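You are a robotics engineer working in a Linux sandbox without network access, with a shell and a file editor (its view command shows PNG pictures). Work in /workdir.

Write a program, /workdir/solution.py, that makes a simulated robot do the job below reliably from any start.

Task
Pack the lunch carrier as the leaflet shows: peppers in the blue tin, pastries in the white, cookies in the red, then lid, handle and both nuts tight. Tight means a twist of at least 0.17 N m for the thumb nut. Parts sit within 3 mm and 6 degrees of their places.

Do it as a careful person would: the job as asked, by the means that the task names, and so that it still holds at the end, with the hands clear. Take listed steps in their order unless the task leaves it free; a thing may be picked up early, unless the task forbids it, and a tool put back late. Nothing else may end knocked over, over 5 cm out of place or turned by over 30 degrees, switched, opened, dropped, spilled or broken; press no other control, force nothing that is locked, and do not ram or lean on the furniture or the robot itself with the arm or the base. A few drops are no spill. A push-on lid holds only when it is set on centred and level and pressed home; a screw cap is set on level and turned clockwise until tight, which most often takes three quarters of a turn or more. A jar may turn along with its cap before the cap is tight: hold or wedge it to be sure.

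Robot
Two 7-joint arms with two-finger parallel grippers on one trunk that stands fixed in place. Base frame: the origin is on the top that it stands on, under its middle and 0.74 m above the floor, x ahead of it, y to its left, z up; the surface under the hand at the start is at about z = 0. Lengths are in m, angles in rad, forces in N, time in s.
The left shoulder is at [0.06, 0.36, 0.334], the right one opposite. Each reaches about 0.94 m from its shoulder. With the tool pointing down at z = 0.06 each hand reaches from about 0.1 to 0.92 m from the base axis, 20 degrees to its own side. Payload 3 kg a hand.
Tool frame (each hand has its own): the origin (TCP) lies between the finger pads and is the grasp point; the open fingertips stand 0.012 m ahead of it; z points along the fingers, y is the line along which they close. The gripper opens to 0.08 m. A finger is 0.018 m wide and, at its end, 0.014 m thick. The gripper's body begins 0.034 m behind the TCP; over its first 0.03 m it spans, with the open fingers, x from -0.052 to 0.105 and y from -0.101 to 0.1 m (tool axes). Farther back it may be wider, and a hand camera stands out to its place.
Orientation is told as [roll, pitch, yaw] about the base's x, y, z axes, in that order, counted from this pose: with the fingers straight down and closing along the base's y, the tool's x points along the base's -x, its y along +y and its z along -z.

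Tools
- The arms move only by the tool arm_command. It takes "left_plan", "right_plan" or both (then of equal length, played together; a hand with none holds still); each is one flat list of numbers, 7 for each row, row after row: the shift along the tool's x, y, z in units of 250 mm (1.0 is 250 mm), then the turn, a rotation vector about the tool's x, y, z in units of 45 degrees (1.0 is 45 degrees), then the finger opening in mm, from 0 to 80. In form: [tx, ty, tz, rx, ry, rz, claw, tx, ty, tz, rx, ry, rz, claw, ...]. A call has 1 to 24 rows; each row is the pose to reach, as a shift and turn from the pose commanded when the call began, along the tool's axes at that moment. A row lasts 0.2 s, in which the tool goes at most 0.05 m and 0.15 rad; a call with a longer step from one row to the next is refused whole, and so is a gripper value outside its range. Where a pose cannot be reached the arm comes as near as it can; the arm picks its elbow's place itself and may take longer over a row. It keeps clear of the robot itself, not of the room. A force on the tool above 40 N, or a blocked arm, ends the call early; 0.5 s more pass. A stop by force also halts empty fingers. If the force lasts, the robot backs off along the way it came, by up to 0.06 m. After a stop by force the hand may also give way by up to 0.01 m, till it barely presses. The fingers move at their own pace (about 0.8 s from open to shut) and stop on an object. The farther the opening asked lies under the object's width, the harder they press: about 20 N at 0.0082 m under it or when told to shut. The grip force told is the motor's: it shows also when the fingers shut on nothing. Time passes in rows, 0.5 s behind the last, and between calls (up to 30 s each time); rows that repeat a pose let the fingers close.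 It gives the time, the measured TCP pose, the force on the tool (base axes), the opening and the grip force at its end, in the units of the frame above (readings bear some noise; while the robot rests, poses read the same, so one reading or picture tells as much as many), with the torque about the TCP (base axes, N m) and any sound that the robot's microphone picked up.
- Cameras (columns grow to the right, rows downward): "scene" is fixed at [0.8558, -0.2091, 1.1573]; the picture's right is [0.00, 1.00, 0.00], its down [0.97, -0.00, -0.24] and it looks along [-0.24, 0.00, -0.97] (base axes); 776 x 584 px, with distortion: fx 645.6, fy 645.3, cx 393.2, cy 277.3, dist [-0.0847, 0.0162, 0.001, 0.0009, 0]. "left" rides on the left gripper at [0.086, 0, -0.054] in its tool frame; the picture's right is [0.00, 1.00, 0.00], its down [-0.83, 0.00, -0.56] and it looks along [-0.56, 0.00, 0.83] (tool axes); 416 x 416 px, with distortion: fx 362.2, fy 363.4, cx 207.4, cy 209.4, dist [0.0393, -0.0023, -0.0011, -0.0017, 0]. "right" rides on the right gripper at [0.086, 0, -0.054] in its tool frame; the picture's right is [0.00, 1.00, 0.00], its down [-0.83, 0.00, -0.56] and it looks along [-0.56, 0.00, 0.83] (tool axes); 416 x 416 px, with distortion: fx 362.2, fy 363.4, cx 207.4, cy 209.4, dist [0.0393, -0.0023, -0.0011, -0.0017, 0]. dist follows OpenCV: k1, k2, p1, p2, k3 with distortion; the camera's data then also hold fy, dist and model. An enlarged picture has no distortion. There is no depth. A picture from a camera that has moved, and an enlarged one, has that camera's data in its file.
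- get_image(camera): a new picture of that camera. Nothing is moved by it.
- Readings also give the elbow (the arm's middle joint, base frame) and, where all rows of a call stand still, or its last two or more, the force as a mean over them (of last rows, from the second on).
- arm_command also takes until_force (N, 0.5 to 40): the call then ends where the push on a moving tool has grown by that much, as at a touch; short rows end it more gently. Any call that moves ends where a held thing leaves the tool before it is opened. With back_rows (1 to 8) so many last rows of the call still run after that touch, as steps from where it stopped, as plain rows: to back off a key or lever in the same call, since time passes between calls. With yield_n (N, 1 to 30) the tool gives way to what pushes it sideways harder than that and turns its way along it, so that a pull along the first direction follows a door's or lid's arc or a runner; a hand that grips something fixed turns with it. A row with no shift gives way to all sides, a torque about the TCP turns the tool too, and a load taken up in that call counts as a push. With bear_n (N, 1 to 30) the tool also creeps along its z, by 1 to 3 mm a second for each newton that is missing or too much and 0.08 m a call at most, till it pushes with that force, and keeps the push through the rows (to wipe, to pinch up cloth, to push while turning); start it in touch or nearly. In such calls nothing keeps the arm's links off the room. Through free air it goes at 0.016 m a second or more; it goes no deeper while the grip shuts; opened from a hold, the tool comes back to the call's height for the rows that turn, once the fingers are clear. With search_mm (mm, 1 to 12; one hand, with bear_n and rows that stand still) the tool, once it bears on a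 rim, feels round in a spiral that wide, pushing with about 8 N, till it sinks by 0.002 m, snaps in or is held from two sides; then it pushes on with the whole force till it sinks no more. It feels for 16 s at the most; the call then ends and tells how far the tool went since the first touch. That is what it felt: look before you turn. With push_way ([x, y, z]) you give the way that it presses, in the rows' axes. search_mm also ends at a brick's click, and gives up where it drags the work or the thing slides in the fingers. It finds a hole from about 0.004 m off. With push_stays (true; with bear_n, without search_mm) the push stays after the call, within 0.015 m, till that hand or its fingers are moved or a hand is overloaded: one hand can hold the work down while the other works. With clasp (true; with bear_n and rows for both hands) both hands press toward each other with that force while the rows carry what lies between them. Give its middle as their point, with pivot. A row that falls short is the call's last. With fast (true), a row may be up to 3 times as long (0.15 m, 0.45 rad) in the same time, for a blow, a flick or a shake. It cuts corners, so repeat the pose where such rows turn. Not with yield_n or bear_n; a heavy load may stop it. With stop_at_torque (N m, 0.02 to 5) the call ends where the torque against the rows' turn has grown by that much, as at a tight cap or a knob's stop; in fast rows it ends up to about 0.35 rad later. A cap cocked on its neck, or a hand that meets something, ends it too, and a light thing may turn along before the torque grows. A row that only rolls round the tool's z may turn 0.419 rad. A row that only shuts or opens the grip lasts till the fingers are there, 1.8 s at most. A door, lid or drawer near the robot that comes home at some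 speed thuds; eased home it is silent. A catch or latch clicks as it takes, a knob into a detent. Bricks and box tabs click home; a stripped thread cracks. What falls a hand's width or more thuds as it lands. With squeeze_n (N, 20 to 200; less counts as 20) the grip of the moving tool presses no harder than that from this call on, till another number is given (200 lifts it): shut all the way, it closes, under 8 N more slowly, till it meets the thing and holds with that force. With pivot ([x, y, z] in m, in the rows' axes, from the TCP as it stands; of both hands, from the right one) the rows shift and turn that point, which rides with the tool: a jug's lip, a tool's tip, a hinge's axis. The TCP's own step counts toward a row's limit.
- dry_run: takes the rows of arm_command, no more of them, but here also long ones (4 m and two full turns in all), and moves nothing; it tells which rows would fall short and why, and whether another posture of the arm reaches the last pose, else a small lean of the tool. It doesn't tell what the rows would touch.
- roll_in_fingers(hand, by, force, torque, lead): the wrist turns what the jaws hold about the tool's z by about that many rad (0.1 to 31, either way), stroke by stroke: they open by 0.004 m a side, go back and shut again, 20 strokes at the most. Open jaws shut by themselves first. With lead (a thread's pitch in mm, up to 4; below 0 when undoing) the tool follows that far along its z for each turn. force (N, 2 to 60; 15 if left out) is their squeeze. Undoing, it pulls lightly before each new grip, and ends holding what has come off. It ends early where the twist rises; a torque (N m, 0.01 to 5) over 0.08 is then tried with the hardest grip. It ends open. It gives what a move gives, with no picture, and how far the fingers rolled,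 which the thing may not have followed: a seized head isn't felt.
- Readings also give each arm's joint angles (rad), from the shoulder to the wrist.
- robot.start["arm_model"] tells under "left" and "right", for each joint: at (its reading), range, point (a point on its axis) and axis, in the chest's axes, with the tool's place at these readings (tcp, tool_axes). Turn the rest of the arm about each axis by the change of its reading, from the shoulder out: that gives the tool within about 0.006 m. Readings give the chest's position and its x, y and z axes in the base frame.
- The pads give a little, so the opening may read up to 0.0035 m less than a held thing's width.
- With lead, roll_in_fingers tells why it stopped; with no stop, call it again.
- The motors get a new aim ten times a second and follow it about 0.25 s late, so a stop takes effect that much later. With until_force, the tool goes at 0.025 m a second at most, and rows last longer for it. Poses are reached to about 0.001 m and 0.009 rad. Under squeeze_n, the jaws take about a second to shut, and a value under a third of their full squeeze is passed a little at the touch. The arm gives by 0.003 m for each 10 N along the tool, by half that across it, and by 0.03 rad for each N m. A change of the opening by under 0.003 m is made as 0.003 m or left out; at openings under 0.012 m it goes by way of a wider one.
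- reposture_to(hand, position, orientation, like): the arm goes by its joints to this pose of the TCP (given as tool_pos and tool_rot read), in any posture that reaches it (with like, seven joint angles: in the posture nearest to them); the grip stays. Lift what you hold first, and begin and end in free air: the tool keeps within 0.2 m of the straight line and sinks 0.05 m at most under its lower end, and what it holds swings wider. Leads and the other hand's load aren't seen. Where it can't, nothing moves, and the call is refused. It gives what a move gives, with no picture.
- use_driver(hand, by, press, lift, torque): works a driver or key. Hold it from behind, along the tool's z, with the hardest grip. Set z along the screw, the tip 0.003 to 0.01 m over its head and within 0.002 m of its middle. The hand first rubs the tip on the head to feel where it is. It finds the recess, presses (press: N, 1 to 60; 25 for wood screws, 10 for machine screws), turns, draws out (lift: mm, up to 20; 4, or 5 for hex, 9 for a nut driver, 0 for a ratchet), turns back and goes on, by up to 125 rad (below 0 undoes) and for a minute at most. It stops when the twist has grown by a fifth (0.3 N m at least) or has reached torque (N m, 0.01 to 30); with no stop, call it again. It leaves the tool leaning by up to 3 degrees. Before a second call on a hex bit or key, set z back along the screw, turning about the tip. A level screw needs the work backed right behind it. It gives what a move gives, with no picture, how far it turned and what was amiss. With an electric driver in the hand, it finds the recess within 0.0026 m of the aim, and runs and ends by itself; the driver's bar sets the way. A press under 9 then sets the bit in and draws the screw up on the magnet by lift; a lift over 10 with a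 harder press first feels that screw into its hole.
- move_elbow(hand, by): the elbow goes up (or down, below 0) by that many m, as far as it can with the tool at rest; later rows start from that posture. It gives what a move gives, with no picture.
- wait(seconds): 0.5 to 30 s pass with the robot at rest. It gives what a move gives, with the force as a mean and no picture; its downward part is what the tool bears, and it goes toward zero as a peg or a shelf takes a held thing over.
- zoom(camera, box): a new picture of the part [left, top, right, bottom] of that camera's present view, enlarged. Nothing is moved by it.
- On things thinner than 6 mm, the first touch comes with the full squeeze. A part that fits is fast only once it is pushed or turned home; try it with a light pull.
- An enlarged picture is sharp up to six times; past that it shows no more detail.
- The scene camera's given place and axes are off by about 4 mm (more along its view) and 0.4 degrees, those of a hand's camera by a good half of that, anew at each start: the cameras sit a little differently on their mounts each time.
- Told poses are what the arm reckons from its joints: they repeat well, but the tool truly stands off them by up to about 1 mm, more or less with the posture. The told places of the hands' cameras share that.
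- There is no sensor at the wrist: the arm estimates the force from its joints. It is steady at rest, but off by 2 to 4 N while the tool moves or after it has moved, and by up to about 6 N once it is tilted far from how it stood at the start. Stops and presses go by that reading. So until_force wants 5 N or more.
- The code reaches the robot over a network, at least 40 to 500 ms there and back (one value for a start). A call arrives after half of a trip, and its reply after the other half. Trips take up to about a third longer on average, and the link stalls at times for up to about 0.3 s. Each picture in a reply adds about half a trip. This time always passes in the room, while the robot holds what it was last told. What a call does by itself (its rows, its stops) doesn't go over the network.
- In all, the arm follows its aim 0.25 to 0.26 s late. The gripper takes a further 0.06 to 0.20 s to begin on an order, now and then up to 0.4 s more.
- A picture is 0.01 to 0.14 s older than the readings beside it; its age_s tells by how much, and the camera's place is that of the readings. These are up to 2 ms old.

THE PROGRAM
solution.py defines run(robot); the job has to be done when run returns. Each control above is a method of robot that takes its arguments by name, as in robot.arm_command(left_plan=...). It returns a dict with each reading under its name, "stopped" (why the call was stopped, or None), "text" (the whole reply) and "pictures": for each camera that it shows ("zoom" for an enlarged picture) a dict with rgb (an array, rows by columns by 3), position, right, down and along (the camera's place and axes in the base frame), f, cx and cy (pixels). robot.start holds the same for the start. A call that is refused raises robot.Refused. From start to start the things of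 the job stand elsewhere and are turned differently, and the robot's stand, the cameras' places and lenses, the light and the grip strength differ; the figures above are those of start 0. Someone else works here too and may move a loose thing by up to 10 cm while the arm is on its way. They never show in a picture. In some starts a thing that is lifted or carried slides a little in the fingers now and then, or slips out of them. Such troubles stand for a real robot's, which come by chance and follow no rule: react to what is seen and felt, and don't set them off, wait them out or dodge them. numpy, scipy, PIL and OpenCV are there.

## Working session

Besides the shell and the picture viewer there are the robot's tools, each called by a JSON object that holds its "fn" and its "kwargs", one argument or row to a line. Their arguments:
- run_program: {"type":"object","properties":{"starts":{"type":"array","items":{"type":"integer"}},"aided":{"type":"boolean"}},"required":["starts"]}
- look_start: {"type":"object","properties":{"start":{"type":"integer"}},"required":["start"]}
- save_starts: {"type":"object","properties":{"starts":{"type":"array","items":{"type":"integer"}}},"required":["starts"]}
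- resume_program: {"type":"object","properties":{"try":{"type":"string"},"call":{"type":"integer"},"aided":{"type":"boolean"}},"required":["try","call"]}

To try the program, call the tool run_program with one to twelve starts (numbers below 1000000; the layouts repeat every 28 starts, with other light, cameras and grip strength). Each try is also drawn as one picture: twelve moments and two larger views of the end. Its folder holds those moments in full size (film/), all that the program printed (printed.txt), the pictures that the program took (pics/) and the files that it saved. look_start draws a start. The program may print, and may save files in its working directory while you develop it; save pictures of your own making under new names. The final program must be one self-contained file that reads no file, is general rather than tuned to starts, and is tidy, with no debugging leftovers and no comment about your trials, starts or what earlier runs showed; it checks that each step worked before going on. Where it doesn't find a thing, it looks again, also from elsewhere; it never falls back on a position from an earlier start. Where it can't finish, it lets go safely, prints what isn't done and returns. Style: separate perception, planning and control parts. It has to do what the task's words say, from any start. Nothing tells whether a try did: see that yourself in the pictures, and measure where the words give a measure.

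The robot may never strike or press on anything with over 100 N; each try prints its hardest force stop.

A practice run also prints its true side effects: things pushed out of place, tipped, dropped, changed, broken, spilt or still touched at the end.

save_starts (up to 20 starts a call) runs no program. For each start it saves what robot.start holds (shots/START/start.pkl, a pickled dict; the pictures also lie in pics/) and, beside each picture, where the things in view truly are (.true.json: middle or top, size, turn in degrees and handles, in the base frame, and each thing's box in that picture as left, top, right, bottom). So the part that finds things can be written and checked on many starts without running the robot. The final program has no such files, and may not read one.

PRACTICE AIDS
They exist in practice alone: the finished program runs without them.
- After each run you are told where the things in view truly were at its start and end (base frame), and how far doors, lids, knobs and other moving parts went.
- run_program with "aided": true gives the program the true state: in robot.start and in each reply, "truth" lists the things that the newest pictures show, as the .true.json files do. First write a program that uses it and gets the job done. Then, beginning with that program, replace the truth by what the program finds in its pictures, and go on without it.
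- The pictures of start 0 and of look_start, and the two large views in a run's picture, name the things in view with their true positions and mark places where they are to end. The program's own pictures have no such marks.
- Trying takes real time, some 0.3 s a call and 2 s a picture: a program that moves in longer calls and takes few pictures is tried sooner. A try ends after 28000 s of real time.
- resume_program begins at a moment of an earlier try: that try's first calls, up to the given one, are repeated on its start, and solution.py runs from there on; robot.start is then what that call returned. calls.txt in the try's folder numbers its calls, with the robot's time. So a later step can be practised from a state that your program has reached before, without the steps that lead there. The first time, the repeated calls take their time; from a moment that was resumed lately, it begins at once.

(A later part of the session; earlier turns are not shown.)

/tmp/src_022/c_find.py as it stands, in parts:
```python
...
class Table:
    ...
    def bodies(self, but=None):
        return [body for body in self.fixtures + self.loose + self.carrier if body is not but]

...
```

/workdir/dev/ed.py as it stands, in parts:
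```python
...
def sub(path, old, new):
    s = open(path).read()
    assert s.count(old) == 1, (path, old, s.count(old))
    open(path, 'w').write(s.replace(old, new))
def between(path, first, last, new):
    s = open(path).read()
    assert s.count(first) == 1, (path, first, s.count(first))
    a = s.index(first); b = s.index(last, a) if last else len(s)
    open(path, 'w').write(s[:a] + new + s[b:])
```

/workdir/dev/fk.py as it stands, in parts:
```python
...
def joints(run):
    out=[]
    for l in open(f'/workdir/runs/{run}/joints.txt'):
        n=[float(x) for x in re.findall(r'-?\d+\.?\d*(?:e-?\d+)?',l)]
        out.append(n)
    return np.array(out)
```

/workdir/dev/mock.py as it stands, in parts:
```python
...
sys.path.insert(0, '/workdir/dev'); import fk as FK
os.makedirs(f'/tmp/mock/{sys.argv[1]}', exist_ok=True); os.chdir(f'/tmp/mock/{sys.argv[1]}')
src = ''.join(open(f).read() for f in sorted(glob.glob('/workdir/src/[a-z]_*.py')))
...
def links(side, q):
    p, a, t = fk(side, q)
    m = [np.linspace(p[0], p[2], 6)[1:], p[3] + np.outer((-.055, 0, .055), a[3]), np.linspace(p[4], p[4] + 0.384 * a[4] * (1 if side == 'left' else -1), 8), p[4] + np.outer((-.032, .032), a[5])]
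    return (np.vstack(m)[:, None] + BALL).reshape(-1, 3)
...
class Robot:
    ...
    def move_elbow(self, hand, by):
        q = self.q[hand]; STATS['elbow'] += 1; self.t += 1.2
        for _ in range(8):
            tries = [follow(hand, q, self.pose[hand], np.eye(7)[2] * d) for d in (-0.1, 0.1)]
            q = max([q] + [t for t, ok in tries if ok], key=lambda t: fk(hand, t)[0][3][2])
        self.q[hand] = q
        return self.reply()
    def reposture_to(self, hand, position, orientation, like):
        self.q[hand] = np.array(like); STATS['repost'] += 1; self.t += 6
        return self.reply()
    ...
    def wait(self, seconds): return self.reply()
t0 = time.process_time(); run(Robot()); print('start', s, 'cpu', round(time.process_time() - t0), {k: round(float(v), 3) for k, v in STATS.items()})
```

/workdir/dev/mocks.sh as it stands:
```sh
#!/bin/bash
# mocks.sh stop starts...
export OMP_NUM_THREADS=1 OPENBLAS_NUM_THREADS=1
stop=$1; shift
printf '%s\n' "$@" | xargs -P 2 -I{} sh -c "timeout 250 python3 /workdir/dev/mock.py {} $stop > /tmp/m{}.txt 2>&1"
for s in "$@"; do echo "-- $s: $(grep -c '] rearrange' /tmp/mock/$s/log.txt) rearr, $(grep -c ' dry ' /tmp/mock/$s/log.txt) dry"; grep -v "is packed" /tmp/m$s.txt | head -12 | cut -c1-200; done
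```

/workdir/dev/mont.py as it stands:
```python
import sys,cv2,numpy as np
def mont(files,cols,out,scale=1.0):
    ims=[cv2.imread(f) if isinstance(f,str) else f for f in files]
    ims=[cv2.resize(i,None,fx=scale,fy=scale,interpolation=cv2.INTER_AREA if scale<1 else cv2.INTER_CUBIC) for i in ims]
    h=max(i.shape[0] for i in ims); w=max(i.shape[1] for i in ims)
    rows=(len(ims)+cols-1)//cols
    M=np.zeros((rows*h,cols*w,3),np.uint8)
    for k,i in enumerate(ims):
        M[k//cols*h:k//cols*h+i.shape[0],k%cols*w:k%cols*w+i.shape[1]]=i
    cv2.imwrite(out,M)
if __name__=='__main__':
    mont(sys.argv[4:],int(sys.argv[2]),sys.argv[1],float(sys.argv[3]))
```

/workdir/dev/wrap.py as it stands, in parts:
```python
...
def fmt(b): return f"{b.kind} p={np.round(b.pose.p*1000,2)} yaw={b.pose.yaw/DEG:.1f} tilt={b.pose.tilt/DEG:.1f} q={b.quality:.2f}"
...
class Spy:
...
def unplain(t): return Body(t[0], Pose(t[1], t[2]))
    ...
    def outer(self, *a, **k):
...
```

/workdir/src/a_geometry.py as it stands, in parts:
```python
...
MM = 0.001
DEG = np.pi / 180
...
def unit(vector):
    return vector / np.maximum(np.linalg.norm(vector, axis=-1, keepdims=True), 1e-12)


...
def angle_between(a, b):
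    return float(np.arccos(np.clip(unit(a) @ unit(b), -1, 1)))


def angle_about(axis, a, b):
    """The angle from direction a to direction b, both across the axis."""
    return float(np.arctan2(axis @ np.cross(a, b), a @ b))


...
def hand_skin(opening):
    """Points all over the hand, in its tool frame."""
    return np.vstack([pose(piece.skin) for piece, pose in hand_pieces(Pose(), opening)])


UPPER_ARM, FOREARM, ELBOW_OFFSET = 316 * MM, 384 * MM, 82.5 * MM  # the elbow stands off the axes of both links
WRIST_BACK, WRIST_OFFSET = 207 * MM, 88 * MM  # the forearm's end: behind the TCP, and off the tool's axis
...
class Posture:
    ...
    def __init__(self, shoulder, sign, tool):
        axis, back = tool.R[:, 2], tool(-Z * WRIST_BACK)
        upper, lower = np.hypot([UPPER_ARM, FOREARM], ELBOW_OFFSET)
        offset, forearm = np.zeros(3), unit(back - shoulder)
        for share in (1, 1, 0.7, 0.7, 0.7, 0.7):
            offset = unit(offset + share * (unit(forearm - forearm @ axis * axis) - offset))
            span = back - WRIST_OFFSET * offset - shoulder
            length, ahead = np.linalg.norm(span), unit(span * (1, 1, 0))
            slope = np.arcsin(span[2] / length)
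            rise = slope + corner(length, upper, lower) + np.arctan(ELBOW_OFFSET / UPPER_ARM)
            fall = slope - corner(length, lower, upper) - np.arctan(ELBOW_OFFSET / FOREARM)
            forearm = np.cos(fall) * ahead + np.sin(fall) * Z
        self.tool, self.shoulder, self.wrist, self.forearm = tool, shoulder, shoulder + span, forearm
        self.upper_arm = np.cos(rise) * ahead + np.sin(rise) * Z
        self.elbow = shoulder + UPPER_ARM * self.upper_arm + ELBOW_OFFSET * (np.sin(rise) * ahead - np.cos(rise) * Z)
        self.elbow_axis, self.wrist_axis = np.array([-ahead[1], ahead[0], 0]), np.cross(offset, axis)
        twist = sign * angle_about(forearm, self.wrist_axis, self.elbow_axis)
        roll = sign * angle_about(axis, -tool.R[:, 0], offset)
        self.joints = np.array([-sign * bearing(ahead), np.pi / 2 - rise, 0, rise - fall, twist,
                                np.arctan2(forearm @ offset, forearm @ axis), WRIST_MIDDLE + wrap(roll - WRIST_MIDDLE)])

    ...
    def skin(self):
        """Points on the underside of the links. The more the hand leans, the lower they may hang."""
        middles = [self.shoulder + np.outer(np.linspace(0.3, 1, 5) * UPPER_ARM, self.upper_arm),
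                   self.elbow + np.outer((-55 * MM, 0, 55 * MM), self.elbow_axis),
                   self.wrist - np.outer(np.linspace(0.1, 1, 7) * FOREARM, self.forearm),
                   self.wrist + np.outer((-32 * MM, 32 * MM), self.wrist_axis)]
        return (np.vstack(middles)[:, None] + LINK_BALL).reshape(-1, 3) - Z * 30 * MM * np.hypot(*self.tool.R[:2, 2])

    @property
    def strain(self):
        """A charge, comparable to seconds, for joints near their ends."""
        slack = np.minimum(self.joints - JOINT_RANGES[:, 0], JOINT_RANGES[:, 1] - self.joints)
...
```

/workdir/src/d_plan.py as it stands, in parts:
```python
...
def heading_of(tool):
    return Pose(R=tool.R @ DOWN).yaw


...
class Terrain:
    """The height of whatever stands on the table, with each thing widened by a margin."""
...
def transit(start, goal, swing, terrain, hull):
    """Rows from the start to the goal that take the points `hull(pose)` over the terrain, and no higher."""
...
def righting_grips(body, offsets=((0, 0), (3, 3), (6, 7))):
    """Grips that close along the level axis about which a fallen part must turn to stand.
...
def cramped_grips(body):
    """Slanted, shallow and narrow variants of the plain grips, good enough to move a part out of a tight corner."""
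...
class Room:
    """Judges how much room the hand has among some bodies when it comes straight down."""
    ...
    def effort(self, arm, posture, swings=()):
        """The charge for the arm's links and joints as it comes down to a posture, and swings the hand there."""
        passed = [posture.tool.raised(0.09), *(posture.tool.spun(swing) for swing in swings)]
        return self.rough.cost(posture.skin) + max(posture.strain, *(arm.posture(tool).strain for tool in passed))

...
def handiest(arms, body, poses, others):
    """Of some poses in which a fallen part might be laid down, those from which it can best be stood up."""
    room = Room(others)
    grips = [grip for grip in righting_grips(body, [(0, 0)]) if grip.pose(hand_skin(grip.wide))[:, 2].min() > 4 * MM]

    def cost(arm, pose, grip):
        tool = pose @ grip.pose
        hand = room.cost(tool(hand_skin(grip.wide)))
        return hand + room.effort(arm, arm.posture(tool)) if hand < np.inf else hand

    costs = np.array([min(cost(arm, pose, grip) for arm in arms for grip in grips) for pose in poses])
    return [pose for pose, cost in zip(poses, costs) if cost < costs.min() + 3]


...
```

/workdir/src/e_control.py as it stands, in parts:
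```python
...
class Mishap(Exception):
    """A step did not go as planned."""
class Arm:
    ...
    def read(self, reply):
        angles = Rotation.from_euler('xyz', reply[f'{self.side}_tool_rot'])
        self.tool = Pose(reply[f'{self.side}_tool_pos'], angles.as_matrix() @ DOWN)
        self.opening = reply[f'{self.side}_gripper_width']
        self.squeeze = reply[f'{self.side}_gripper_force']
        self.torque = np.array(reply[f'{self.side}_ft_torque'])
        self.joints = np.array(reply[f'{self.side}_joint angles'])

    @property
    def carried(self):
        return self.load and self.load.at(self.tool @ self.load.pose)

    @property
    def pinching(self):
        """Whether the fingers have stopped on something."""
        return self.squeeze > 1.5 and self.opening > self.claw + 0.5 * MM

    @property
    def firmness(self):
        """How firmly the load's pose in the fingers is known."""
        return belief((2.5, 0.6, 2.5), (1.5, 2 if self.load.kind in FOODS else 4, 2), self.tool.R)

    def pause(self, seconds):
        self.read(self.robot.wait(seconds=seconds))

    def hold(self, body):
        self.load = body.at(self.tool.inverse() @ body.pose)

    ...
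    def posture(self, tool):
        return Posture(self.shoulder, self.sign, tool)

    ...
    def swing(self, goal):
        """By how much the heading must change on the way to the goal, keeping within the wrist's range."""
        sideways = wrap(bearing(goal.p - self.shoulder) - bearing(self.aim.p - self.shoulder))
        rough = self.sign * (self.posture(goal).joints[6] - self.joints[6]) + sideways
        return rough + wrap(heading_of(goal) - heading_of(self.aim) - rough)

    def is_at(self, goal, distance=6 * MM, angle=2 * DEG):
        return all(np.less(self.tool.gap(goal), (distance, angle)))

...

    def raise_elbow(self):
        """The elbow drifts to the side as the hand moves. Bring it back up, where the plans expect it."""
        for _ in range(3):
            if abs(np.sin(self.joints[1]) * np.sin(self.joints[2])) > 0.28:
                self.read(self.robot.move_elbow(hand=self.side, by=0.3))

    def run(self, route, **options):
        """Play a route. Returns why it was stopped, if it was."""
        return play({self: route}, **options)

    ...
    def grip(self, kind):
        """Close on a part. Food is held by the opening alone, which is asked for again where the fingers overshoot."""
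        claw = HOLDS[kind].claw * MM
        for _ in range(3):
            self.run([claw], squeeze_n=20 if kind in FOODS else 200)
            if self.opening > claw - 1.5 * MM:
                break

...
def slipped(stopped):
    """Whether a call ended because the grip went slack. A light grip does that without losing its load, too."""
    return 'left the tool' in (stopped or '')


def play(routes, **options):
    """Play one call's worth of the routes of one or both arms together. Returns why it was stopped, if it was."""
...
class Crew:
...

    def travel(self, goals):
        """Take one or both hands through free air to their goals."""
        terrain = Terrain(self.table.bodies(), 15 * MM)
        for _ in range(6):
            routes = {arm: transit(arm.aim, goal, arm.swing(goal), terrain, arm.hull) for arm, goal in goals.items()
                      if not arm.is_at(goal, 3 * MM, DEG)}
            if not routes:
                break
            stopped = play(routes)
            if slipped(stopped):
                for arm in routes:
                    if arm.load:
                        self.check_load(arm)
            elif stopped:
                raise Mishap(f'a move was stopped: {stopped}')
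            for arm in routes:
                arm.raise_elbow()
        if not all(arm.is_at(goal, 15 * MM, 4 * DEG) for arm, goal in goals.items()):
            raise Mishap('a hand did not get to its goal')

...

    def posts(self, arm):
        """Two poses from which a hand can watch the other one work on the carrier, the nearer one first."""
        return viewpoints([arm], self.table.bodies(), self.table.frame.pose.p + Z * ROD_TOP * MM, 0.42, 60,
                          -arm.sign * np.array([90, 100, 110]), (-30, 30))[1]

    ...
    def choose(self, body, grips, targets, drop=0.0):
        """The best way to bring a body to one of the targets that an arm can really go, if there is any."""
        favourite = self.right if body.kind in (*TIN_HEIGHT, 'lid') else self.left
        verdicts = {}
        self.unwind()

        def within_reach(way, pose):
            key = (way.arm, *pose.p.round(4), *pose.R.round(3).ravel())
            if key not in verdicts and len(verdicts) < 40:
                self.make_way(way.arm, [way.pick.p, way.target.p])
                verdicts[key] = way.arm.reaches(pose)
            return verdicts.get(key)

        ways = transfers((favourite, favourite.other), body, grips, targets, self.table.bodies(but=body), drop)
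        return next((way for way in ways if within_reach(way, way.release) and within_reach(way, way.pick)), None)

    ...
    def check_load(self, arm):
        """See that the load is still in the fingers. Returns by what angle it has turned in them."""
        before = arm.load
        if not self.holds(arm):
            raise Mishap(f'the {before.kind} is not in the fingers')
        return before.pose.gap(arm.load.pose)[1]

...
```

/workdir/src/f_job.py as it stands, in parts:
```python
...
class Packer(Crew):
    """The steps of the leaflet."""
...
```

```bash
cd /workdir; cat dev/ed.py; cat > /tmp/e1.py <<'EOF'
import sys; sys.path.insert(0, '/workdir/dev')
from ed import *
sub(A, """        twist = sign * angle_about(forearm, self.wrist_axis, self.elbow_axis)
""", """        self.slack = WRIST_OFFSET * (offset - unit(ahead - ahead @ axis * axis)) * (forearm @ axis > np.cos(0.4))
        twist = sign * angle_about(forearm, self.wrist_axis, self.elbow_axis)
""")
sub(A, '''        """Points on the underside of the links. The more the hand leans, the lower they may hang."""
        middles = [self.shoulder + np.outer(np.linspace(0.3, 1, 5) * UPPER_ARM, self.upper_arm),
                   self.elbow + np.outer((-55 * MM, 0, 55 * MM), self.elbow_axis),
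                   self.wrist - np.outer(np.linspace(0.1, 1, 7) * FOREARM, self.forearm),
                   self.wrist + np.outer((-32 * MM, 32 * MM), self.wrist_axis)]
''', '''        """Points on the underside of the links.

        The more the hand leans, the lower they may hang. A nearly straight wrist may also stay on the shoulder's side.
        """
        middles = [self.shoulder + np.outer(np.linspace(0.3, 1, 5) * UPPER_ARM, self.upper_arm),
                   self.elbow + np.outer((-55 * MM, 0, 55 * MM), self.elbow_axis),
                   self.wrist - np.outer(np.linspace(0.1, 1, 7) * FOREARM, self.forearm),
                   self.wrist + np.outer((-32 * MM, 32 * MM), self.wrist_axis),
                   self.wrist + self.lag + np.outer((-32 * MM, 32 * MM), self.elbow_axis)]
''')
sub(A, "self.slack = WRIST", "self.lag = WRIST")
sub(D, """    grips = [grip for grip in righting_grips(body, [(0, 0)]) if grip.pose(hand_skin(grip.wide))[:, 2].min() > 4 * MM]

    def cost(arm, pose, grip):
        tool = pose @ grip.pose
        hand = room.cost(tool(hand_skin(grip.wide)))
""", """    grips = [grip for grip in righting_grips(body) if grip.pose(hand_skin(grip.wide))[:, 2].min() > Room.CLEARANCE]

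    def cost(arm, pose, grip):
        tool = pose @ grip.pose
        hand = grip.cost + room.cost(tool(hand_skin(grip.wide)))
""")
between(E, "    def raise_elbow(self):", "    def run(self, route", '''    @property
    def wound(self):
        """Whether the upper arm has turned half round, as it may when it passes the vertical."""
        return abs(self.joints[2]) > np.pi / 2

    def raise_elbow(self):
        """The elbow drifts to the side as the hand moves. Bring it back up, where the plans expect it."""
        for _ in range(3):
            if abs(np.sin(self.joints[1]) * np.sin(self.joints[2])) > 0.28 and not self.wound:
                self.read(self.robot.move_elbow(hand=self.side, by=0.3))

''')
between(E, "    def travel(self, goals):", "    def posts(self, arm):", '''    def advance(self, goals):
        """Take one or both hands through free air toward their goals, as far as one call goes."""
        terrain = Terrain(self.table.bodies(), 15 * MM)
        stopped = play({arm: transit(arm.aim, goal, arm.swing(goal), terrain, arm.hull) for arm, goal in goals.items()})
        if stopped and not slipped(stopped):
            raise Mishap(f'a move was stopped: {stopped}')
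        for arm in goals:
            if stopped and arm.load:
                self.check_load(arm)
            arm.raise_elbow()

    def unwind(self, arm):
        """Turn an upper arm back, in the free air of its parking place."""
        for _ in range(3):
            if not arm.is_at(arm.parking, 50 * MM, 20 * DEG):
                self.advance({arm: arm.parking})
        arm.read(self.robot.reposture_to(hand=arm.side, position=arm.parking.p.tolist(), orientation=[0, 0, 0],
                                         like=arm.posture(arm.parking).joints.tolist()))
        arm.aim = arm.tool

    def travel(self, goals):
        """Take one or both hands to their goals."""
        for _ in range(6):
            for arm in goals:
                if arm.wound:
                    self.unwind(arm)
            remaining = {arm: goal for arm, goal in goals.items() if not arm.is_at(goal, 3 * MM, DEG)}
            if not remaining:
                return
            self.advance(remaining)
        if not all(arm.is_at(goal, 15 * MM, 4 * DEG) for arm, goal in goals.items()):
            raise Mishap('a hand did not get to its goal')

''')
sub(E, """        verdicts = {}
        self.unwind()
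""", """        verdicts = {}
""")
EOF
python3 /tmp/e1.py && dev/mocks.sh 99 13 2 15 25
```

```text
A, B, C, D, E, F = [f'/workdir/src/{n}.py' for n in ('a_geometry', 'b_fit', 'c_find', 'd_plan', 'e_control', 'f_job')]
def sub(path, old, new):
    s = open(path).read()
    assert s.count(old) == 1, (path, old, s.count(old))
    open(path, 'w').write(s.replace(old, new))
def between(path, first, last, new):
    s = open(path).read()
    assert s.count(first) == 1, (path, first, s.count(first))
    a = s.index(first); b = s.index(last, a) if last else len(s)
    open(path, 'w').write(s[:a] + new + s[b:])
-- 13: 4 rearr, 0 dry
While packing a nut: there is no room for the hand at the nut.
While packing a nut: there is no room for the hand at the nut.
While packing a nut: there is no room for the hand at the nut.
While packing a nut: there is no room for the hand at the nut.
Not done: packing a nut, running the second nut down, tightening the first nut, tightening the second nut.
[394 470] end
start 13 cpu 62 {'elbow': 10.0, 'hinge': 0.504, 'link': 0.04, 'hand': 1.0, 'repost': 0.0}
-- 2: 3 rearr, 0 dry
[528 676] end
start 2 cpu 72 {'elbow': 13.0, 'hinge': 0.564, 'link': 0.027, 'hand': 1.0, 'repost': 0.0}
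-- 15: 0 rearr, 0 dry
[472 630] end
start 15 cpu 28 {'elbow': 13.0, 'hinge': 0.568, 'link': 0.033, 'hand': 1.0, 'repost': 1.0}
-- 25: 0 rearr, 0 dry
[471 629] end
start 25 cpu 43 {'elbow': 6.0, 'hinge': 0.566, 'link': 0.032, 'hand': 1.0, 'repost': 1.0}
```

```bash
cd /workdir; cat > /tmp/t3.py <<'EOF'
import sys
sys.argv = ['x', '13', '1']
text = open('/workdir/dev/mock.py').read().rsplit('t0 = time', 1)[0].replace("os.chdir(f'/tmp/mock/{sys.argv[1]}')", "os.chdir('/tmp')")
exec(text)
st = eval(open('/tmp/mock/13/state17.txt').read())
pk = Packer(Robot())
for k, v in st['table'].items(): setattr(pk.table, k, [unplain(t) for t in v])
nut = pk.table.loose[0]; print(fmt(nut), nut.centre, nut.pose.R)
others = pk.table.bodies(but=nut)
room, own = Room(others), Room([nut])
for g in righting_grips(nut):
    tool = nut.pose @ g.pose; hand = tool(hand_skin(g.wide))
    up = g.pose(hand_skin(g.wide))[:, 2].min()
    if room.cost(hand) < np.inf or up > 0:
        P = pk.left.posture(tool)
        print(g.pose.p / MM, round(angle_between(tool.R[:, 2], -Z) / DEG), round(heading_of(tool) / DEG), 'pick', room.cost(hand), own.cost(hand), round(hand[:, 2].min() / MM, 1), room.effort(pk.left, P), 'upright', round(up / MM, 1))
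print()
for g in cramped_grips(nut):
    tool = nut.pose @ g.pose; hand = tool(hand_skin(g.wide))
    if room.cost(hand) + own.cost(hand) < np.inf: print(g.cost, room.cost(hand), own.cost(hand), room.effort(pk.left, pk.left.posture(tool)))
EOF
python3 /tmp/t3.py | awk 'NR<5 || /pick [0-9]/ || !/pick/' | head -120; grep -n "nut" src/a_geometry.py
```

```text
nut p=[590.72 270.57  13.26] yaw=45.5 tilt=100.5 q=0.00 [0.59 0.27 0.01] [[-0.12 -0.72  0.68]
 [-0.13  0.7   0.71]
 [-0.98 -0.01 -0.18]]
[-3.   -0.02 14.31] 100 -134 pick inf inf -109.7 inf upright 2.3

285:    'nut': round_shape([[(12.3, 0), (12.3, 12)]], ['brass'], [(12.2, 12), (3.2, 12)]),
291:FALLEN_TILT = {'pepper': 86 * DEG, 'nut': 90 * DEG, 'handle': 94 * DEG}  # how the parts that can fall over come to lie
292:PARTS = {'blue tin': 1, 'pepper': 4, 'white tin': 1, 'pastry': 2, 'red tin': 1, 'cookie': 4, 'lid': 1, 'handle': 1, 'nut': 2}
```

```bash
cd /workdir; sed -n 1,358p src/a_geometry.py
```

```text
"""Pack the lunch carrier in the order that its leaflet shows.

The file has five parts: geometry (poses and the shapes of the parts and of the hand), perception
(pictures to poses), planning (poses to grips), control (grips to arm commands) and the job itself.
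Lengths are in metres and angles in radians; the tables of shapes are written in millimetres.
"""
import itertools
from dataclasses import dataclass
from functools import cached_property, lru_cache, partial

import cv2
import numpy as np
from scipy.linalg import block_diag
from scipy.spatial import ConvexHull
from scipy.spatial.transform import Rotation

# ======================================================================================================
# Geometry
# ======================================================================================================

MM = 0.001
DEG = np.pi / 180
X, Y, Z = np.eye(3)
DOWN = np.diag([-1.0, 1.0, -1.0])  # the tool's axes with the fingers straight down


def turn(axis, angle=1.0):
    return Rotation.from_rotvec(np.asarray(axis, float) * angle).as_matrix()


def turn_vector(rotation):
    return Rotation.from_matrix(rotation).as_rotvec()


def unit(vector):
    return vector / np.maximum(np.linalg.norm(vector, axis=-1, keepdims=True), 1e-12)


def wrap(angle, period=2 * np.pi):
    return (angle + period / 2) % period - period / 2


def bearing(vector):
    return float(np.arctan2(vector[1], vector[0]))


def angle_between(a, b):
    return float(np.arccos(np.clip(unit(a) @ unit(b), -1, 1)))


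def angle_about(axis, a, b):
    """The angle from direction a to direction b, both across the axis."""
    return float(np.arctan2(axis @ np.cross(a, b), a @ b))


def shortest_turn(a, b):
    """The rotation that takes direction a to direction b."""
    axis = np.cross(a, b)
    return turn(unit(axis) if np.linalg.norm(axis) > 1e-9 else X, angle_between(a, b))


class Pose:
    """A rigid placement: position p and rotation R."""

    def __init__(self, p=(0.0, 0.0, 0.0), R=None):
        self.p = np.array(p, float)
        self.R = np.eye(3) if R is None else np.array(R, float)

    def __matmul__(self, other):
        return Pose(self.p + self.R @ other.p, self.R @ other.R)

    def __call__(self, points):
        return np.asarray(points) @ self.R.T + self.p

    def inverse(self):
        return Pose(-self.R.T @ self.p, self.R.T)

    def shifted(self, shift):
        return Pose(self.p + shift, self.R)

    def raised(self, height):
        return self.shifted(Z * height)

    def turned(self, rotation):
        return Pose(self.p, rotation @ self.R)

    def spun(self, angle):
        """Turned about its own z."""
        return Pose(self.p, self.R @ turn(Z, angle))

    def toward(self, other, share):
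        swing = turn_vector(self.R.T @ other.R)
        return Pose(self.p + share * (other.p - self.p), self.R @ turn(swing, share))

    def gap(self, other):
        """Distance and angle to another pose."""
        return np.linalg.norm(other.p - self.p), np.linalg.norm(turn_vector(self.R.T @ other.R))

    def levelled(self, z):
        """Standing flat at a height."""
        return Pose((*self.p[:2], z), turn(Z, self.yaw))

    @property
    def yaw(self):
        return float(np.arctan2(self.R[1, 0] - self.R[0, 1], self.R[0, 0] + self.R[1, 1]))

    @property
    def tilt(self):
        return angle_between(self.R[:, 2], Z)


def circle(radius, z, x=0.0, count=48):
    a = np.linspace(0, 2 * np.pi, count, endpoint=False)
    return np.c_[x + radius * np.cos(a), radius * np.sin(a), np.full(count, float(z))] * MM


class Solid:
    """A convex piece. With a floor it is a cup, open at its top: what lies inside is seen through the opening."""

    def __init__(self, points, coarse=None, floor=None, drawn=True, paint=None):
        self.points = np.asarray(points)
        planes = ConvexHull(self.points if coarse is None else coarse).equations
        self.planes = np.unique(planes.round(5), axis=0)
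        self.middle = (self.points.min(0) + self.points.max(0)) / 2
        self.radius = np.linalg.norm(self.points - self.middle, axis=1).max()
        self.floor, self.drawn, self.paint = floor, drawn, paint

    def distance(self, points):
        """A lower bound of each point's distance from the piece; negative inside."""
        return (points @ self.planes[:, :3].T + self.planes[:, 3]).max(1)

    @cached_property
    def skin(self):
        """Points all over the surface; of a cup, round the inside of its rim too and not over its opening."""
        spacing = 4 * MM if self.radius < 0.15 else 12 * MM
        spans = [np.linspace(a, b, int((b - a) / spacing) + 2) for a, b in zip(self.points.min(0), self.points.max(0))]
        grid = np.stack(np.meshgrid(*spans), -1).reshape(-1, 3)
        heights = grid @ self.planes[:, :3].T + self.planes[:, 3]
        depth = heights.max(1, keepdims=True)
        points = (grid - depth * self.planes[heights.argmax(1), :3])[np.abs(depth[:, 0]) < spacing / 2]
        points = np.vstack([points, self.points[::1 + len(self.points) // 100]])
        if self.floor is not None:
            rim = circle(TIN_INSIDE, self.points[:, 2].max() / MM, count=120)
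            points = np.vstack([points[np.hypot(points[:, 0], points[:, 1]) > TIN_INSIDE * MM], rim])
        return points

    def hides(self, points, eye, margin):
        """Which points are hidden from the eye by the piece, grown by the margin."""
        rays = unit(eye - points)
        near = np.linalg.norm(np.cross(self.middle - points, rays), axis=1) < self.radius + abs(margin)
        hidden = np.zeros(len(points), bool)
        if near.any():
            height = points[near] @ self.planes[:, :3].T + self.planes[:, 3] - margin
            rate = rays[near] @ self.planes[:, :3].T
            reach = -height / np.where(np.abs(rate) < 1e-9, 1e-9, rate)
            enter = np.where(rate < -1e-9, reach, 0.0).max(1)
            exits = np.where(rate >= -1e-9, reach, np.inf)
            leave = np.minimum(exits.min(1), np.linalg.norm(eye - points[near], axis=1))
            through = enter < leave
            if self.floor is not None:
                by_the_top = self.planes[exits.argmin(1), 2] > 0.99
                rim = points[near] + rays[near] * leave[:, None]
                in_opening = np.hypot(rim[:, 0], rim[:, 1]) < TIN_INSIDE * MM
                through &= ~(by_the_top & in_opening & (np.hypot(points[near, 0], points[near, 1]) < TIN_OUTSIDE * MM))
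            hidden[near] = through
        return hidden


def lathe(profile, x=0.0, **options):
    """A convex solid of revolution from (radius, z) pairs."""
    facets = 32 if max(r for r, _ in profile) > 40 else 16
    return Solid(np.vstack([circle(r, z, x, 64) for r, z in profile]),
                 np.vstack([circle(r, z, x, facets) for r, z in profile]), **options)


def corners(xs, ys, zs):
    return np.array(list(itertools.product(xs, ys, zs)), float) * MM


def ring(radius, z, x=0.0):
    """A round edge as points and their tangents."""
    points = circle(radius, z, x, int(np.clip(radius * 2.5, 16, 72)))
    return points, unit(np.roll(points, -1, 0) - np.roll(points, 1, 0))


def line(start, end, count):
    start, end = np.array(start) * MM, np.array(end) * MM
    shares = (np.arange(count)[:, None] + 0.5) / count
    return start + shares * (end - start), np.tile(unit(end - start), (count, 1))


@dataclass
class Shape:
    """What a part looks like: convex pieces, whose outlines show, and sharp edges."""
    solids: list
    edges: list
    centre: np.ndarray
    radius: float
    round: bool = True
    foot: float = 0.0  # the radius, in millimetres, of a base that is not drawn

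    @cached_property
    def skin(self):
        return np.vstack([solid.skin for solid in self.solids])


ROD_X, ROD_TOP = 70.0, 165.0
TIN_OUTSIDE, TIN_INSIDE, TIN_FOOT, TIN_FLOOR, DIVIDER_TOP = 57.0, 54.6, 6.0, 6.0, 15.0
TIN_HEIGHT = {'blue tin': 56.0, 'white tin': 44.0, 'red tin': 36.0}
LUG_TOP, LUG_BOTTOM = 10.0, 16.0  # below the tin's rim
MAT_TOP = 8.0
SIDES = (-1, 1)


def tin_shape(height, crossed, paint):
    solids = [lathe([(TIN_OUTSIDE, TIN_FOOT), (TIN_OUTSIDE, height - 0.2)], floor=TIN_FLOOR, paint=paint),
              Solid(corners((-1.4, 1.4), (-53, 53), (TIN_FLOOR, DIVIDER_TOP)), drawn=False)]
    if crossed:
        solids.append(Solid(corners((-53, 53), (-1.4, 1.4), (TIN_FLOOR, DIVIDER_TOP)), drawn=False))
    edges = [ring(TIN_OUTSIDE, height - 0.2)]
    for side in SIDES:
        solids.append(lathe([(9, height - LUG_BOTTOM), (9, height - LUG_TOP)], side * ROD_X))
        edges += [ring(radius, height - LUG_TOP, side * ROD_X) for radius in (3.8, 8.8)]
    return Shape(solids, edges, np.array([0, 0, height - 10]) * MM, 80 * MM, round=False, foot=53)


def frame_shape():
    solids = [lathe([(57, 0), (57, 9.3)], floor=4.3, paint='pale')]
    for side in SIDES:
        solids.append(Solid(corners((side * 56, side * 79.5), (-8.75, 8.75), (0, 4))))
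        solids.append(lathe([(3, 8), (3, ROD_TOP - 1.5), (2, ROD_TOP)], side * ROD_X))
    return Shape(solids, [ring(57, 9.3)], np.array([0, 0, 75]) * MM, 115 * MM, round=False)


def lid_shape():
    solids = [lathe([(57, 6.3), (57, 8.3), (40, 12.4), (12, 14.3)], paint='red'),
              lathe([(13, 17.3), (13, 25.8), (12.6, 26.3)], paint='steel')]
    return Shape(solids, [ring(12.8, 26.2)], np.array([0, 0, 12]) * MM, 58 * MM, foot=53)


def handle_shape():
    grip = np.vstack([circle(r, x, count=16) for r, x in ((6, -25.7), (7.75, -13), (7.75, 13), (6, 25.7))])
    solids = [Solid(corners((-63.5, 63.5), (-10, 10), (0, 3.8)), paint='steel'),
              Solid(grip @ turn(Y, np.pi / 2).T + Z * 36.2 * MM, paint='wood')]
    edges = []
    for side in SIDES:
        solids.append(lathe([(9, 0), (9, 3.8)], side * ROD_X))
        solids.append(lathe([(2, 4), (2, 32)], side * 34))
        edges.append(ring(3.7, 3.8, side * ROD_X))
    return Shape(solids, edges, np.array([0, 0, 14]) * MM, 80 * MM, round=False)


def round_shape(profiles, paints, edges=()):
    solids = [lathe(profile, paint=paint) for profile, paint in zip(profiles, paints)]
    top = max(z for profile in profiles for _, z in profile)
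    radius = max(np.hypot(r, z - top / 2) for profile in profiles for r, z in profile)
    return Shape(solids, [ring(r, z) for r, z in edges], Z * top / 2 * MM, radius * MM)


def mat_shape(depth, width):
    solid = Solid(corners((-depth / 2, depth / 2), (-width / 2, width / 2), (0, MAT_TOP)), paint='pale')
    return Shape([solid], [], solid.middle, solid.radius, round=False)


def leaflet_shape():
    """A tent card, with the origin at the middle of its front foot."""
    tent = Solid(np.vstack([corners((0, -226), (-215, 215), (0,)), corners((-113,), (-215, 215), (300,))]),
                 drawn=False, paint='paper')
    edges = [line((0, -215, 0), (0, 215, 0), 60)] + [line((0, 215 * side, 0), (-57, 215 * side, 150), 20) for side in SIDES]
    return Shape([tent], edges, np.array([-25, 0, 20]) * MM, tent.radius, round=False)


SHAPES = {
    'frame': frame_shape(),
    'lid': lid_shape(),
    'handle': handle_shape(),
    'blue tin': tin_shape(TIN_HEIGHT['blue tin'], True, 'blue'),
    'white tin': tin_shape(TIN_HEIGHT['white tin'], False, 'pale'),
    'red tin': tin_shape(TIN_HEIGHT['red tin'], True, 'red'),
    'pepper': round_shape([[(11, 0), (18.2, 6), (19.6, 27), (15.75, 37)], [(13.6, 37), (12, 40), (4, 41.4)]],
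                          ['green', 'red']),
    'pastry': round_shape([[(20.7, 0), (22.8, 2), (24.4, 6), (24.5, 17.5), (23.3, 19.8), (18, 21.2)]], ['baked']),
    'cookie': round_shape([[(14, 0), (17.8, 2.2), (19.85, 4.3), (19.85, 10.7), (16, 16), (6, 19.3)], [(4.5, 19), (4, 21), (1, 22)]],
                          ['baked', None]),
    'nut': round_shape([[(12.3, 0), (12.3, 12)]], ['brass'], [(12.2, 12), (3.2, 12)]),
    'food mat': mat_shape(300, 330),
    'tin mat': mat_shape(300, 370),
    'leaflet': leaflet_shape(),
}
FIXTURES = ('food mat', 'tin mat', 'leaflet')
FALLEN_TILT = {'pepper': 86 * DEG, 'nut': 90 * DEG, 'handle': 94 * DEG}  # how the parts that can fall over come to lie
PARTS = {'blue tin': 1, 'pepper': 4, 'white tin': 1, 'pastry': 2, 'red tin': 1, 'cookie': 4, 'lid': 1, 'handle': 1, 'nut': 2}


@dataclass(eq=False)
class Body:
    """A part at a pose."""
    kind: str
    pose: Pose
    quality: float = 0.0
    shape: Shape = None

    def __post_init__(self):
        self.shape = self.shape or SHAPES[self.kind]

    @property
    def centre(self):
        return self.pose(self.shape.centre)

    @property
    def skin(self):
        return self.pose(self.shape.skin)

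    @property
    def fallen(self):
        return self.pose.tilt > 50 * DEG

    def distance(self, points):
        local = self.pose.inverse()(np.atleast_2d(points))
        return np.min([solid.distance(local) for solid in self.shape.solids], axis=0)

    def at(self, pose):
        return Body(self.kind, pose, self.quality, self.shape)


# The hand in its tool frame: z along the fingers, y along their travel.
FINGER_TIP = 12 * MM
CAMERA_AT = np.array([86, 0, -54]) * MM
CAMERA_TILT = np.arctan2(0.563, 0.8264)
CAMERA = Pose(CAMERA_AT, turn(Y, -CAMERA_TILT) @ turn(Z, np.pi / 2))  # columns: right, down, along
FINGER = [Solid(corners((-9, 9), (0, 14.5), (12, -6))),
          Solid(np.vstack([corners((-9.5, 9.5), (4, 15.5), (-5,)), corners((-10.5, 10.5), (8, 22), (-16,)),
                           corners((-10.5, 10.5), (10, 27.5), (-26, -34))]))]
CAMERA_HOUSING = Solid(CAMERA(corners((-14, 14), (-14, 14), (-27, -1))))
HAND = [
    Solid(np.vstack([corners((-19, 19), (-102, 102), (-34,)), corners((-21, 21), (-102, 102), (-106,)),
                     corners((-32, 32), (-18, 18), (-92, -106))])),
    Solid(corners((-53, -28), (-17, 17), (-41, -78))),
    Solid(np.vstack([corners((28,), (-6, 6), (-85, -98)), corners((90,), (-6, 6), (-60, -73))])),
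    lathe([(45, -106), (45, -165), (52, -190), (52, -290)]),
    Solid(corners((-26, 26), (-102, 102), (-106, -148))),
    CAMERA_HOUSING,
]


def hand_pieces(tool, opening):
    """The hand's convex pieces, each with its pose."""
    places = [tool @ Pose(side * opening / 2 * Y, np.diag([side, side, 1.0])) for side in SIDES]
    return list(itertools.product(FINGER, places)) + [(piece, tool) for piece in HAND]


@lru_cache(maxsize=32)
def hand_skin(opening):
    """Points all over the hand, in its tool frame."""
    return np.vstack([pose(piece.skin) for piece, pose in hand_pieces(Pose(), opening)])


UPPER_ARM, FOREARM, ELBOW_OFFSET = 316 * MM, 384 * MM, 82.5 * MM  # the elbow stands off the axes of both links
```

```bash
cd /workdir; python3 - <<'EOF'
import json, glob
for s in range(28):
    f = f'shots/{s}/pics/000_scene.true.json'
    try: T = json.load(open(f))
    except Exception as e: print(s, e); continue
    T = T if isinstance(T, list) else T.get('things', T)
    for t in T:
        if 'nut' in t['name'] and t.get('tilt', 0) > 3: print(s, {k: v for k, v in t.items() if k != 'box'})
EOF
ls runs/022_start0 | grep -v fit | head -40; tail -3 runs/022_start0/truth.txt | tr '(' '\n' | grep -i nut | cut -c1-200; grep -n "nut" runs/022_start0/log.txt | grep -E "inspect|^[0-9]+:nut|choose" | cut -c1-200
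```

```text
calls.txt
film
film.png
joints.txt
log.txt
pics
printed.txt
solution.py
state01.txt
state02.txt
state03.txt
state04.txt
state05.txt
state06.txt
state07.txt
state08.txt
state09.txt
state10.txt
state11.txt
state12.txt
state13.txt
state14.txt
state15.txt
state16.txt
state17.txt
state18.txt
truth.txt
29:nut p=[581.22 137.45   8.  ] yaw=-0.0 tilt=0.0 q=0.83
34:nut p=[601.94 275.44  18.41] yaw=-8.6 tilt=103.0 q=0.74
203:nut p=[581.43 137.14   8.  ] yaw=0.0 tilt=0.0 q=0.83
205:nut p=[609.27 270.6    6.11] yaw=-1.8 tilt=34.8 q=0.79
583:[ 399  741.0] choose nut   
614:[ 423  774.0] inspect nut
617:[ 427  783.9] inspect -> nut p=[609.94 270.14   6.08] yaw=2.6 tilt=33.7 q=0.79 cpu 0.6
618:[ 427  783.9] choose nut   
647:[ 450  813.0] choose nut  
695:[ 498  924.6] choose nut  
755:[ 555 1042.0] choose nut  
873:[ 660 1169.5] choose nut  
```

```bash
cd /workdir; python3 - <<'EOF'
import json, glob
for s in (0,3,5,10,11,13,22,2,4,7):
    f = f'shots/{s}/pics/000_scene.true.json'
    T = json.load(open(f))
    if s == 0: print(type(T), str(T)[:300])
    T = T if isinstance(T, list) else [v for v in T.values() if isinstance(v, list)][0]
    for t in T:
        if 'nut' in str(t): print(s, {k: v for k, v in t.items() if k != 'box'})
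EOF
for r in 022_start0 022_start10; do grep -i "nut" runs/$r/truth.txt | awk 'NR==1{print} {l=$0} END{print l}' | tr '(' '\n' | grep -i nut | cut -c1-200; done
```

```text
<class 'dict'> {'time_s': 0.0, 'things': [{'name': 'carrier frame', 'centre': [0.47, -0.183, 0.082], 'size': [0.16, 0.114, 0.165], 'yaw': 16.0, 'tilt': 0, 'foot_top_z': [0.0, 0.165], 'box': [399, 199, 439, 269]}, {'name': 'blue food tin', 'centre': [0.604, -0.414, 0.036], 'size': [0.158, 0.114, 0.056], 'yaw': 4.0,
```

```bash
cd /workdir; python3 - <<'EOF'
import json
T = json.load(open('shots/0/pics/000_scene.true.json'))
for t in T['things']: print(t['name'], t['centre'], t['tilt'])
EOF
grep -c . runs/022_start0/truth.txt; grep -o "('[a-z ]*" runs/022_start0/truth.txt | sort | uniq -c; sed -n 20,36p runs/022_start0/log.txt | cut -c1-150; sed -n 612,646p runs/022_start0/log.txt | cut -c1-220; ls runs/022_start0/pics | wc -l
```

```text
carrier frame [0.47, -0.183, 0.082] 0
blue food tin [0.604, -0.414, 0.036] 0
white food tin [0.617, -0.621, 0.03] 0
red food tin [0.377, -0.409, 0.026] 0
stuffed pepper [0.638, -0.098, 0.019] 86
stuffed pepper [0.564, -0.059, 0.029] 0
stuffed pepper [0.562, 0.189, 0.029] 0
stuffed pepper [0.544, 0.296, 0.019] 86
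coiled pastry [0.565, 0.056, 0.019] 0
coiled pastry [0.397, 0.249, 0.019] 0
syrup cookie [0.48, -0.044, 0.019] 0
syrup cookie [0.479, 0.059, 0.019] 0
syrup cookie [0.494, 0.151, 0.019] 0
syrup cookie [0.477, 0.257, 0.019] 0
carrier lid [0.398, -0.55, 0.021] 0
carrier handle [0.409, 0.06, 0.03] 0
162
    162 ('blue food tin
    162 ('carrier frame
    162 ('carrier handle
    162 ('carrier lid
    324 ('coiled pastry
    162 ('red food tin
    648 ('stuffed pepper
    648 ('syrup cookie
    162 ('white food tin
leaflet p=[325.02  95.89   0.  ] yaw=-3.8 tilt=0.0 q=0.71
tin mat p=[ 517.28 -477.38   -0.  ] yaw=0.1 tilt=0.0 q=0.59
pastry p=[565.24  56.71   8.  ] yaw=0.0 tilt=0.0 q=0.94
lid p=[ 398.32 -549.78    8.  ] yaw=-0.0 tilt=0.0 q=0.90
pastry p=[396.6  249.44   8.  ] yaw=-0.0 tilt=0.0 q=0.90
cookie p=[493.86 151.95   8.  ] yaw=-0.0 tilt=0.0 q=0.88
cookie p=[480.42 -43.48   8.  ] yaw=0.0 tilt=0.0 q=0.88
cookie p=[479.09  59.52   8.  ] yaw=-0.0 tilt=0.0 q=0.88
cookie p=[476.45 257.83   8.  ] yaw=0.0 tilt=0.0 q=0.88
nut p=[581.22 137.45   8.  ] yaw=-0.0 tilt=0.0 q=0.83
pepper p=[544.31 275.77  17.69] yaw=90.4 tilt=86.1 q=0.81
pepper p=[563.88 -58.74   8.  ] yaw=0.0 tilt=0.0 q=0.76
red tin p=[ 377.07 -408.7     8.  ] yaw=169.6 tilt=0.0 q=0.75
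handle p=[408.7   60.58   8.  ] yaw=90.9 tilt=0.0 q=0.74
nut p=[601.94 275.44  18.41] yaw=-8.6 tilt=103.0 q=0.74
pepper p=[640.85 -76.39  15.79] yaw=-95.0 tilt=81.5 q=0.72
pepper p=[561.55 189.7    8.  ] yaw=-0.0 tilt=0.0 q=0.71
[ 423  774.0] stack nut
[ 423  774.0] fetch nut
[ 423  774.0] inspect nut
[ 424  779.9]     arm {'left_plan': 14} l [586.1 312.8 171. ] h-58.7 F[-1.8 -2.1  1.1] Tz0.03 w37.3/0.0  stops so far: 1
[ 426  783.9]     arm {'left_plan': 15} l [575.6 244.1 170.9] h41.2 F[0.1 0.7 1.2] Tz0.17 w37.3/0.1  stops so far: 1
[ 427  783.9] inspect -> nut p=[609.94 270.14   6.08] yaw=2.6 tilt=33.7 q=0.79 cpu 0.6
[ 427  783.9] choose nut   
[ 429  783.9] choose -> left pick [609.44 278.73  18.97] h-87 lean 34 release [ 538.56 -163.94  173.5 ] h-165 lean 0 gripcost 0.0 cpu 0.4
[ 429  783.9] pick nut 
[ 430  790.0]     arm {'left_plan': 20} l [609.6 278.2  64.7] h-87.7 F[0.6 0.4 0.7] Tz0.27 w37.3/0.0  stops so far: 1
[ 431  790.0]  fit082 pick | nut p=[609.29 271.32   6.91] yaw=-87.0 tilt=33.1 q=0.90 d=[-0.54  1.12  0.87] r=[0.61 1.38 0.05] slips [[0.0, -0.0, -0.6]] 
[ 432  792.7]     arm {'left_plan': 3, 'until_force': 6.0} l [609.  279.2  19.7] h-86.8 F[-0.5 -0.6  2.5] Tz0.29 w37.3/0.1  stops so far: 1
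[ 433  793.8]     arm {'left_plan': 1, 'squeeze_n': 200} l [608.9 279.9  19.8] h-86.8 F[-0.5  0.4  2.8] Tz0.28 w24.0/19.9  stops so far: 1
[ 434  794.8]     arm {'left_plan': 2} l [609.3 279.7  44.6] h-86.5 F[ 0.3 -0.7  0.6] Tz-0.09 w24.0/19.6  stops so far: 1
[ 435  794.8]  fit083 holds | nut p=[609.37 269.59  32.66] yaw=-86.8 tilt=33.9 q=0.92 d=[-0.02 -1.46  0.9 ] r=[-0.91  0.04 -0.04] slips [[0.4, 0.4, -0.2]] paint 1.00 cpu 0.2
[ 435  794.8] pick -> True cpu 0.4
[ 436  798.4]     arm {'left_plan': 12} l [ 540.6 -163.7  194.6] h-164.7 F[-0.7  1.7  0.8] Tz-0.03 w24.0/20.2  stops so far: 1
[ 439  802.1]     arm {'right_plan': 9} r [ 340.3 -409.   363.2] h60.1 F[0.4 0.6 0.9] Tz-0.08 w38.0/0.0  stops so far: 1
[ 440  802.1] gauge left  frame
[ 440  802.1]  fit084 gauge | nut p=[ 539.02 -163.56  179.13] yaw=-164.4 tilt=0.5 q=0.83 d=[ 0.15  0.04 -0.42] r=[ 0.12  0.52 -0.01] | frame p=[ 470.99 -182.66   -0.  ] yaw=15.9 tilt=0.0 q=0.56 d=[-0.07 -0.24 -0.  ] r=[-
[ 440  802.1] gauge -> load in tool [-1.89 -0.18 15.94] nominal [ 0.   0.  15.5] rot [ 0.49 -1.42 -0.15] cpu 2.5
[ 441  806.2]     arm {'left_plan': 2, 'until_force': 12.0} l [ 540.2 -163.1  176.6] h-164.0 F[-0.5 -0.1  0. ] Tz0.11 w24.0/20.2  stops so far: 1
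[ 442  806.2]  fit085 holds | nut p=[ 538.9  -163.35  161.31] yaw=-163.8 tilt=1.4 q=0.84 d=[0.29 0.18 0.69] r=[-0.7   1.22  0.01] slips [[0.0, -0.4, -0.2]] paint 1.00 cpu 0.1
[ 443  807.5]     arm {'left_plan': 1, 'until_force': 12.0} l [ 540.4 -163.3  174. ] h-164.2 F[-2.2  2.9  8.8] Tz0.01 w23.5/20.2  stops so far: 1
[ 444  807.5] STALL left want [ 539.9  -163.08  168.9 ] h-164 gap 5.129253441396971 0.12750566625280274 [ 0.93  0.66 -0.12  1.54  0.07  0.93 -2.07] [-0.2  -0.99 -0.21  2.84  0.28  1.2  -1.46] every row is in reach
[ 445  809.1]     arm {'left_plan': 1} l [ 540.4 -163.2  173.9] h-164.2 F[0.3 0.7 0.5] Tz0.06 w37.4/0.0  stops so far: 1
[ 446  810.0]     arm {'left_plan': 1} l [ 540.6 -162.6  212.4] h-164.2 F[-0.8  0.3  1.2] Tz-0.09 w37.4/0.0  stops so far: 1
[ 447  810.0] STALL left want [ 540.4  -163.26  216.59] h-164 gap 4.251127488345392 0.020053522829578865 [ 0.92  0.61 -0.11  1.52  0.05  1.   -2.06] [-0.2  -0.99 -0.21  2.84  0.28  1.2  -1.46] every row is in reach
[ 449  813.0]     arm {'right_plan': 9} r [ 602.9 -410.   363.3] h120.0 F[-0.6  0.6 -0.9] Tz-0.14 w38.0/0.0  stops so far: 1
[ 450  813.0] confirm nut 
[ 450  813.0]  fit086 confirm | nut p=[ 538.82 -163.95  157.64] yaw=15.9 tilt=1.8 q=0.79 d=[ 0.54 -0.33 -0.36] r=[-1.77 -0.    0.  ] | frame p=[ 471.29 -182.     -0.  ] yaw=15.1 tilt=0.0 q=0.60 d=[0.31 0.66 0.  ] r=[ 0. 
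[ 450  813.0] confirm -> rel [ 69.91  -0.16 158.  ] want (70.0, 0, 158.0) error 0.2 mm 0.0 deg cpu 2.1
[ 450  813.0] packed nut
[ 450  813.0] fasten
[ 450  813.0] screw nut 
330
```

```bash
cd /workdir; grep -n "nut" runs/022_start10/log.txt | grep -E "inspect|^[0-9]+:nut" | cut -c1-200; for s in 2 3 4 5 7 11; do grep "^nut" runs/024_start$s/log.txt; done; ls runs/022_start0/fit08* 2>/dev/null; ls runs/022_start0/pics | tail -60 | head -30
```

```text
25:nut p=[638.14 383.14  12.71] yaw=42.6 tilt=94.7 q=0.80
30:nut p=[414.8  377.45  -0.  ] yaw=-0.0 tilt=0.0 q=0.67
451:[ 309  601.6] inspect nut
454:[ 313  608.5] inspect -> nut p=[415.51 371.15   5.23] yaw=3.1 tilt=24.0 q=0.67 cpu 0.6
472:[ 321  652.1] inspect nut
475:[ 325  659.8] inspect -> nut p=[415.7  371.15   5.51] yaw=6.1 tilt=24.1 q=0.67 cpu 0.8
547:[ 376  766.0] inspect nut
550:[ 380  775.8] inspect -> nut p=[641.68 387.44   0.  ] yaw=-0.0 tilt=0.0 q=0.80 cpu 0.5
nut p=[470.45 116.91   8.  ] yaw=-0.0 tilt=0.0 q=0.84
nut p=[516.97 270.33   6.41] yaw=3.0 tilt=22.0 q=0.77
nut p=[424.45 205.35   8.  ] yaw=0.0 tilt=0.0 q=0.84
nut p=[626.02 147.19  21.3 ] yaw=14.3 tilt=105.9 q=0.81
nut p=[496.84 214.77   8.  ] yaw=-0.0 tilt=0.0 q=0.84
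nut p=[618.   270.6    4.57] yaw=3.9 tilt=23.0 q=0.71
nut p=[510.73 288.87   0.  ] yaw=-0.0 tilt=0.0 q=0.84
nut p=[632.55 221.38  21.03] yaw=-11.4 tilt=100.6 q=0.80
nut p=[624.8  268.67   5.54] yaw=-6.0 tilt=24.7 q=0.74
nut p=[448.41 131.38   8.  ] yaw=-0.0 tilt=0.0 q=0.74
nut p=[626.64 130.31  21.55] yaw=0.6 tilt=106.3 q=0.66
nut p=[562.28 148.52   8.  ] yaw=-0.0 tilt=0.0 q=0.51
runs/022_start0/fit080_holds.jpg
runs/022_start0/fit080_holds.pkl
runs/022_start0/fit081_confirm.jpg
runs/022_start0/fit081_confirm.pkl
runs/022_start0/fit082_pick.jpg
runs/022_start0/fit082_pick.pkl
runs/022_start0/fit083_holds.jpg
runs/022_start0/fit083_holds.pkl
runs/022_start0/fit084_gauge.jpg
runs/022_start0/fit084_gauge.pkl
runs/022_start0/fit085_holds.jpg
runs/022_start0/fit085_holds.pkl
runs/022_start0/fit086_confirm.jpg
runs/022_start0/fit086_confirm.pkl
runs/022_start0/fit087_reach_nut.jpg
runs/022_start0/fit087_reach_nut.pkl
runs/022_start0/fit088_reach_nut.jpg
runs/022_start0/fit088_reach_nut.pkl
runs/022_start0/fit089_reach_nut.jpg
runs/022_start0/fit089_reach_nut.pkl
430_zoom.json
430_zoom.png
432_left.json
432_left.png
436_zoom.json
436_zoom.png
438_zoom.json
438_zoom.png
444_left.json
444_left.png
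448_left.json
448_left.png
450_left.json
450_left.png
451_zoom.json
451_zoom.png
453_zoom.json
453_zoom.png
455_left.json
455_left.png
461_zoom.json
461_zoom.png
463_zoom.json
463_zoom.png
465_left.json
465_left.png
467_left.json
467_left.png
472_left.json
472_left.png
```

```bash
cd /workdir; python3 dev/mont.py /tmp/n.png 3 0.55 runs/022_start0/fit082_pick.jpg runs/022_start0/fit083_holds.jpg runs/022_start0/fit087_reach_nut.jpg 2>&1 | tail -2; python3 - <<'EOF'
import cv2
ims=[cv2.imread(f'/workdir/runs/022_start0/{f}') for f in ('fit082_pick.jpg','fit083_holds.jpg','fit087_reach_nut.jpg')]
import numpy as np
o=np.hstack([ims[0][200:632,200:632],ims[1][200:632,200:632],cv2.resize(ims[2][:,832:],(432,432))])
cv2.imwrite('/tmp/n.png',o)
EOF
```

```text
(no output)
```

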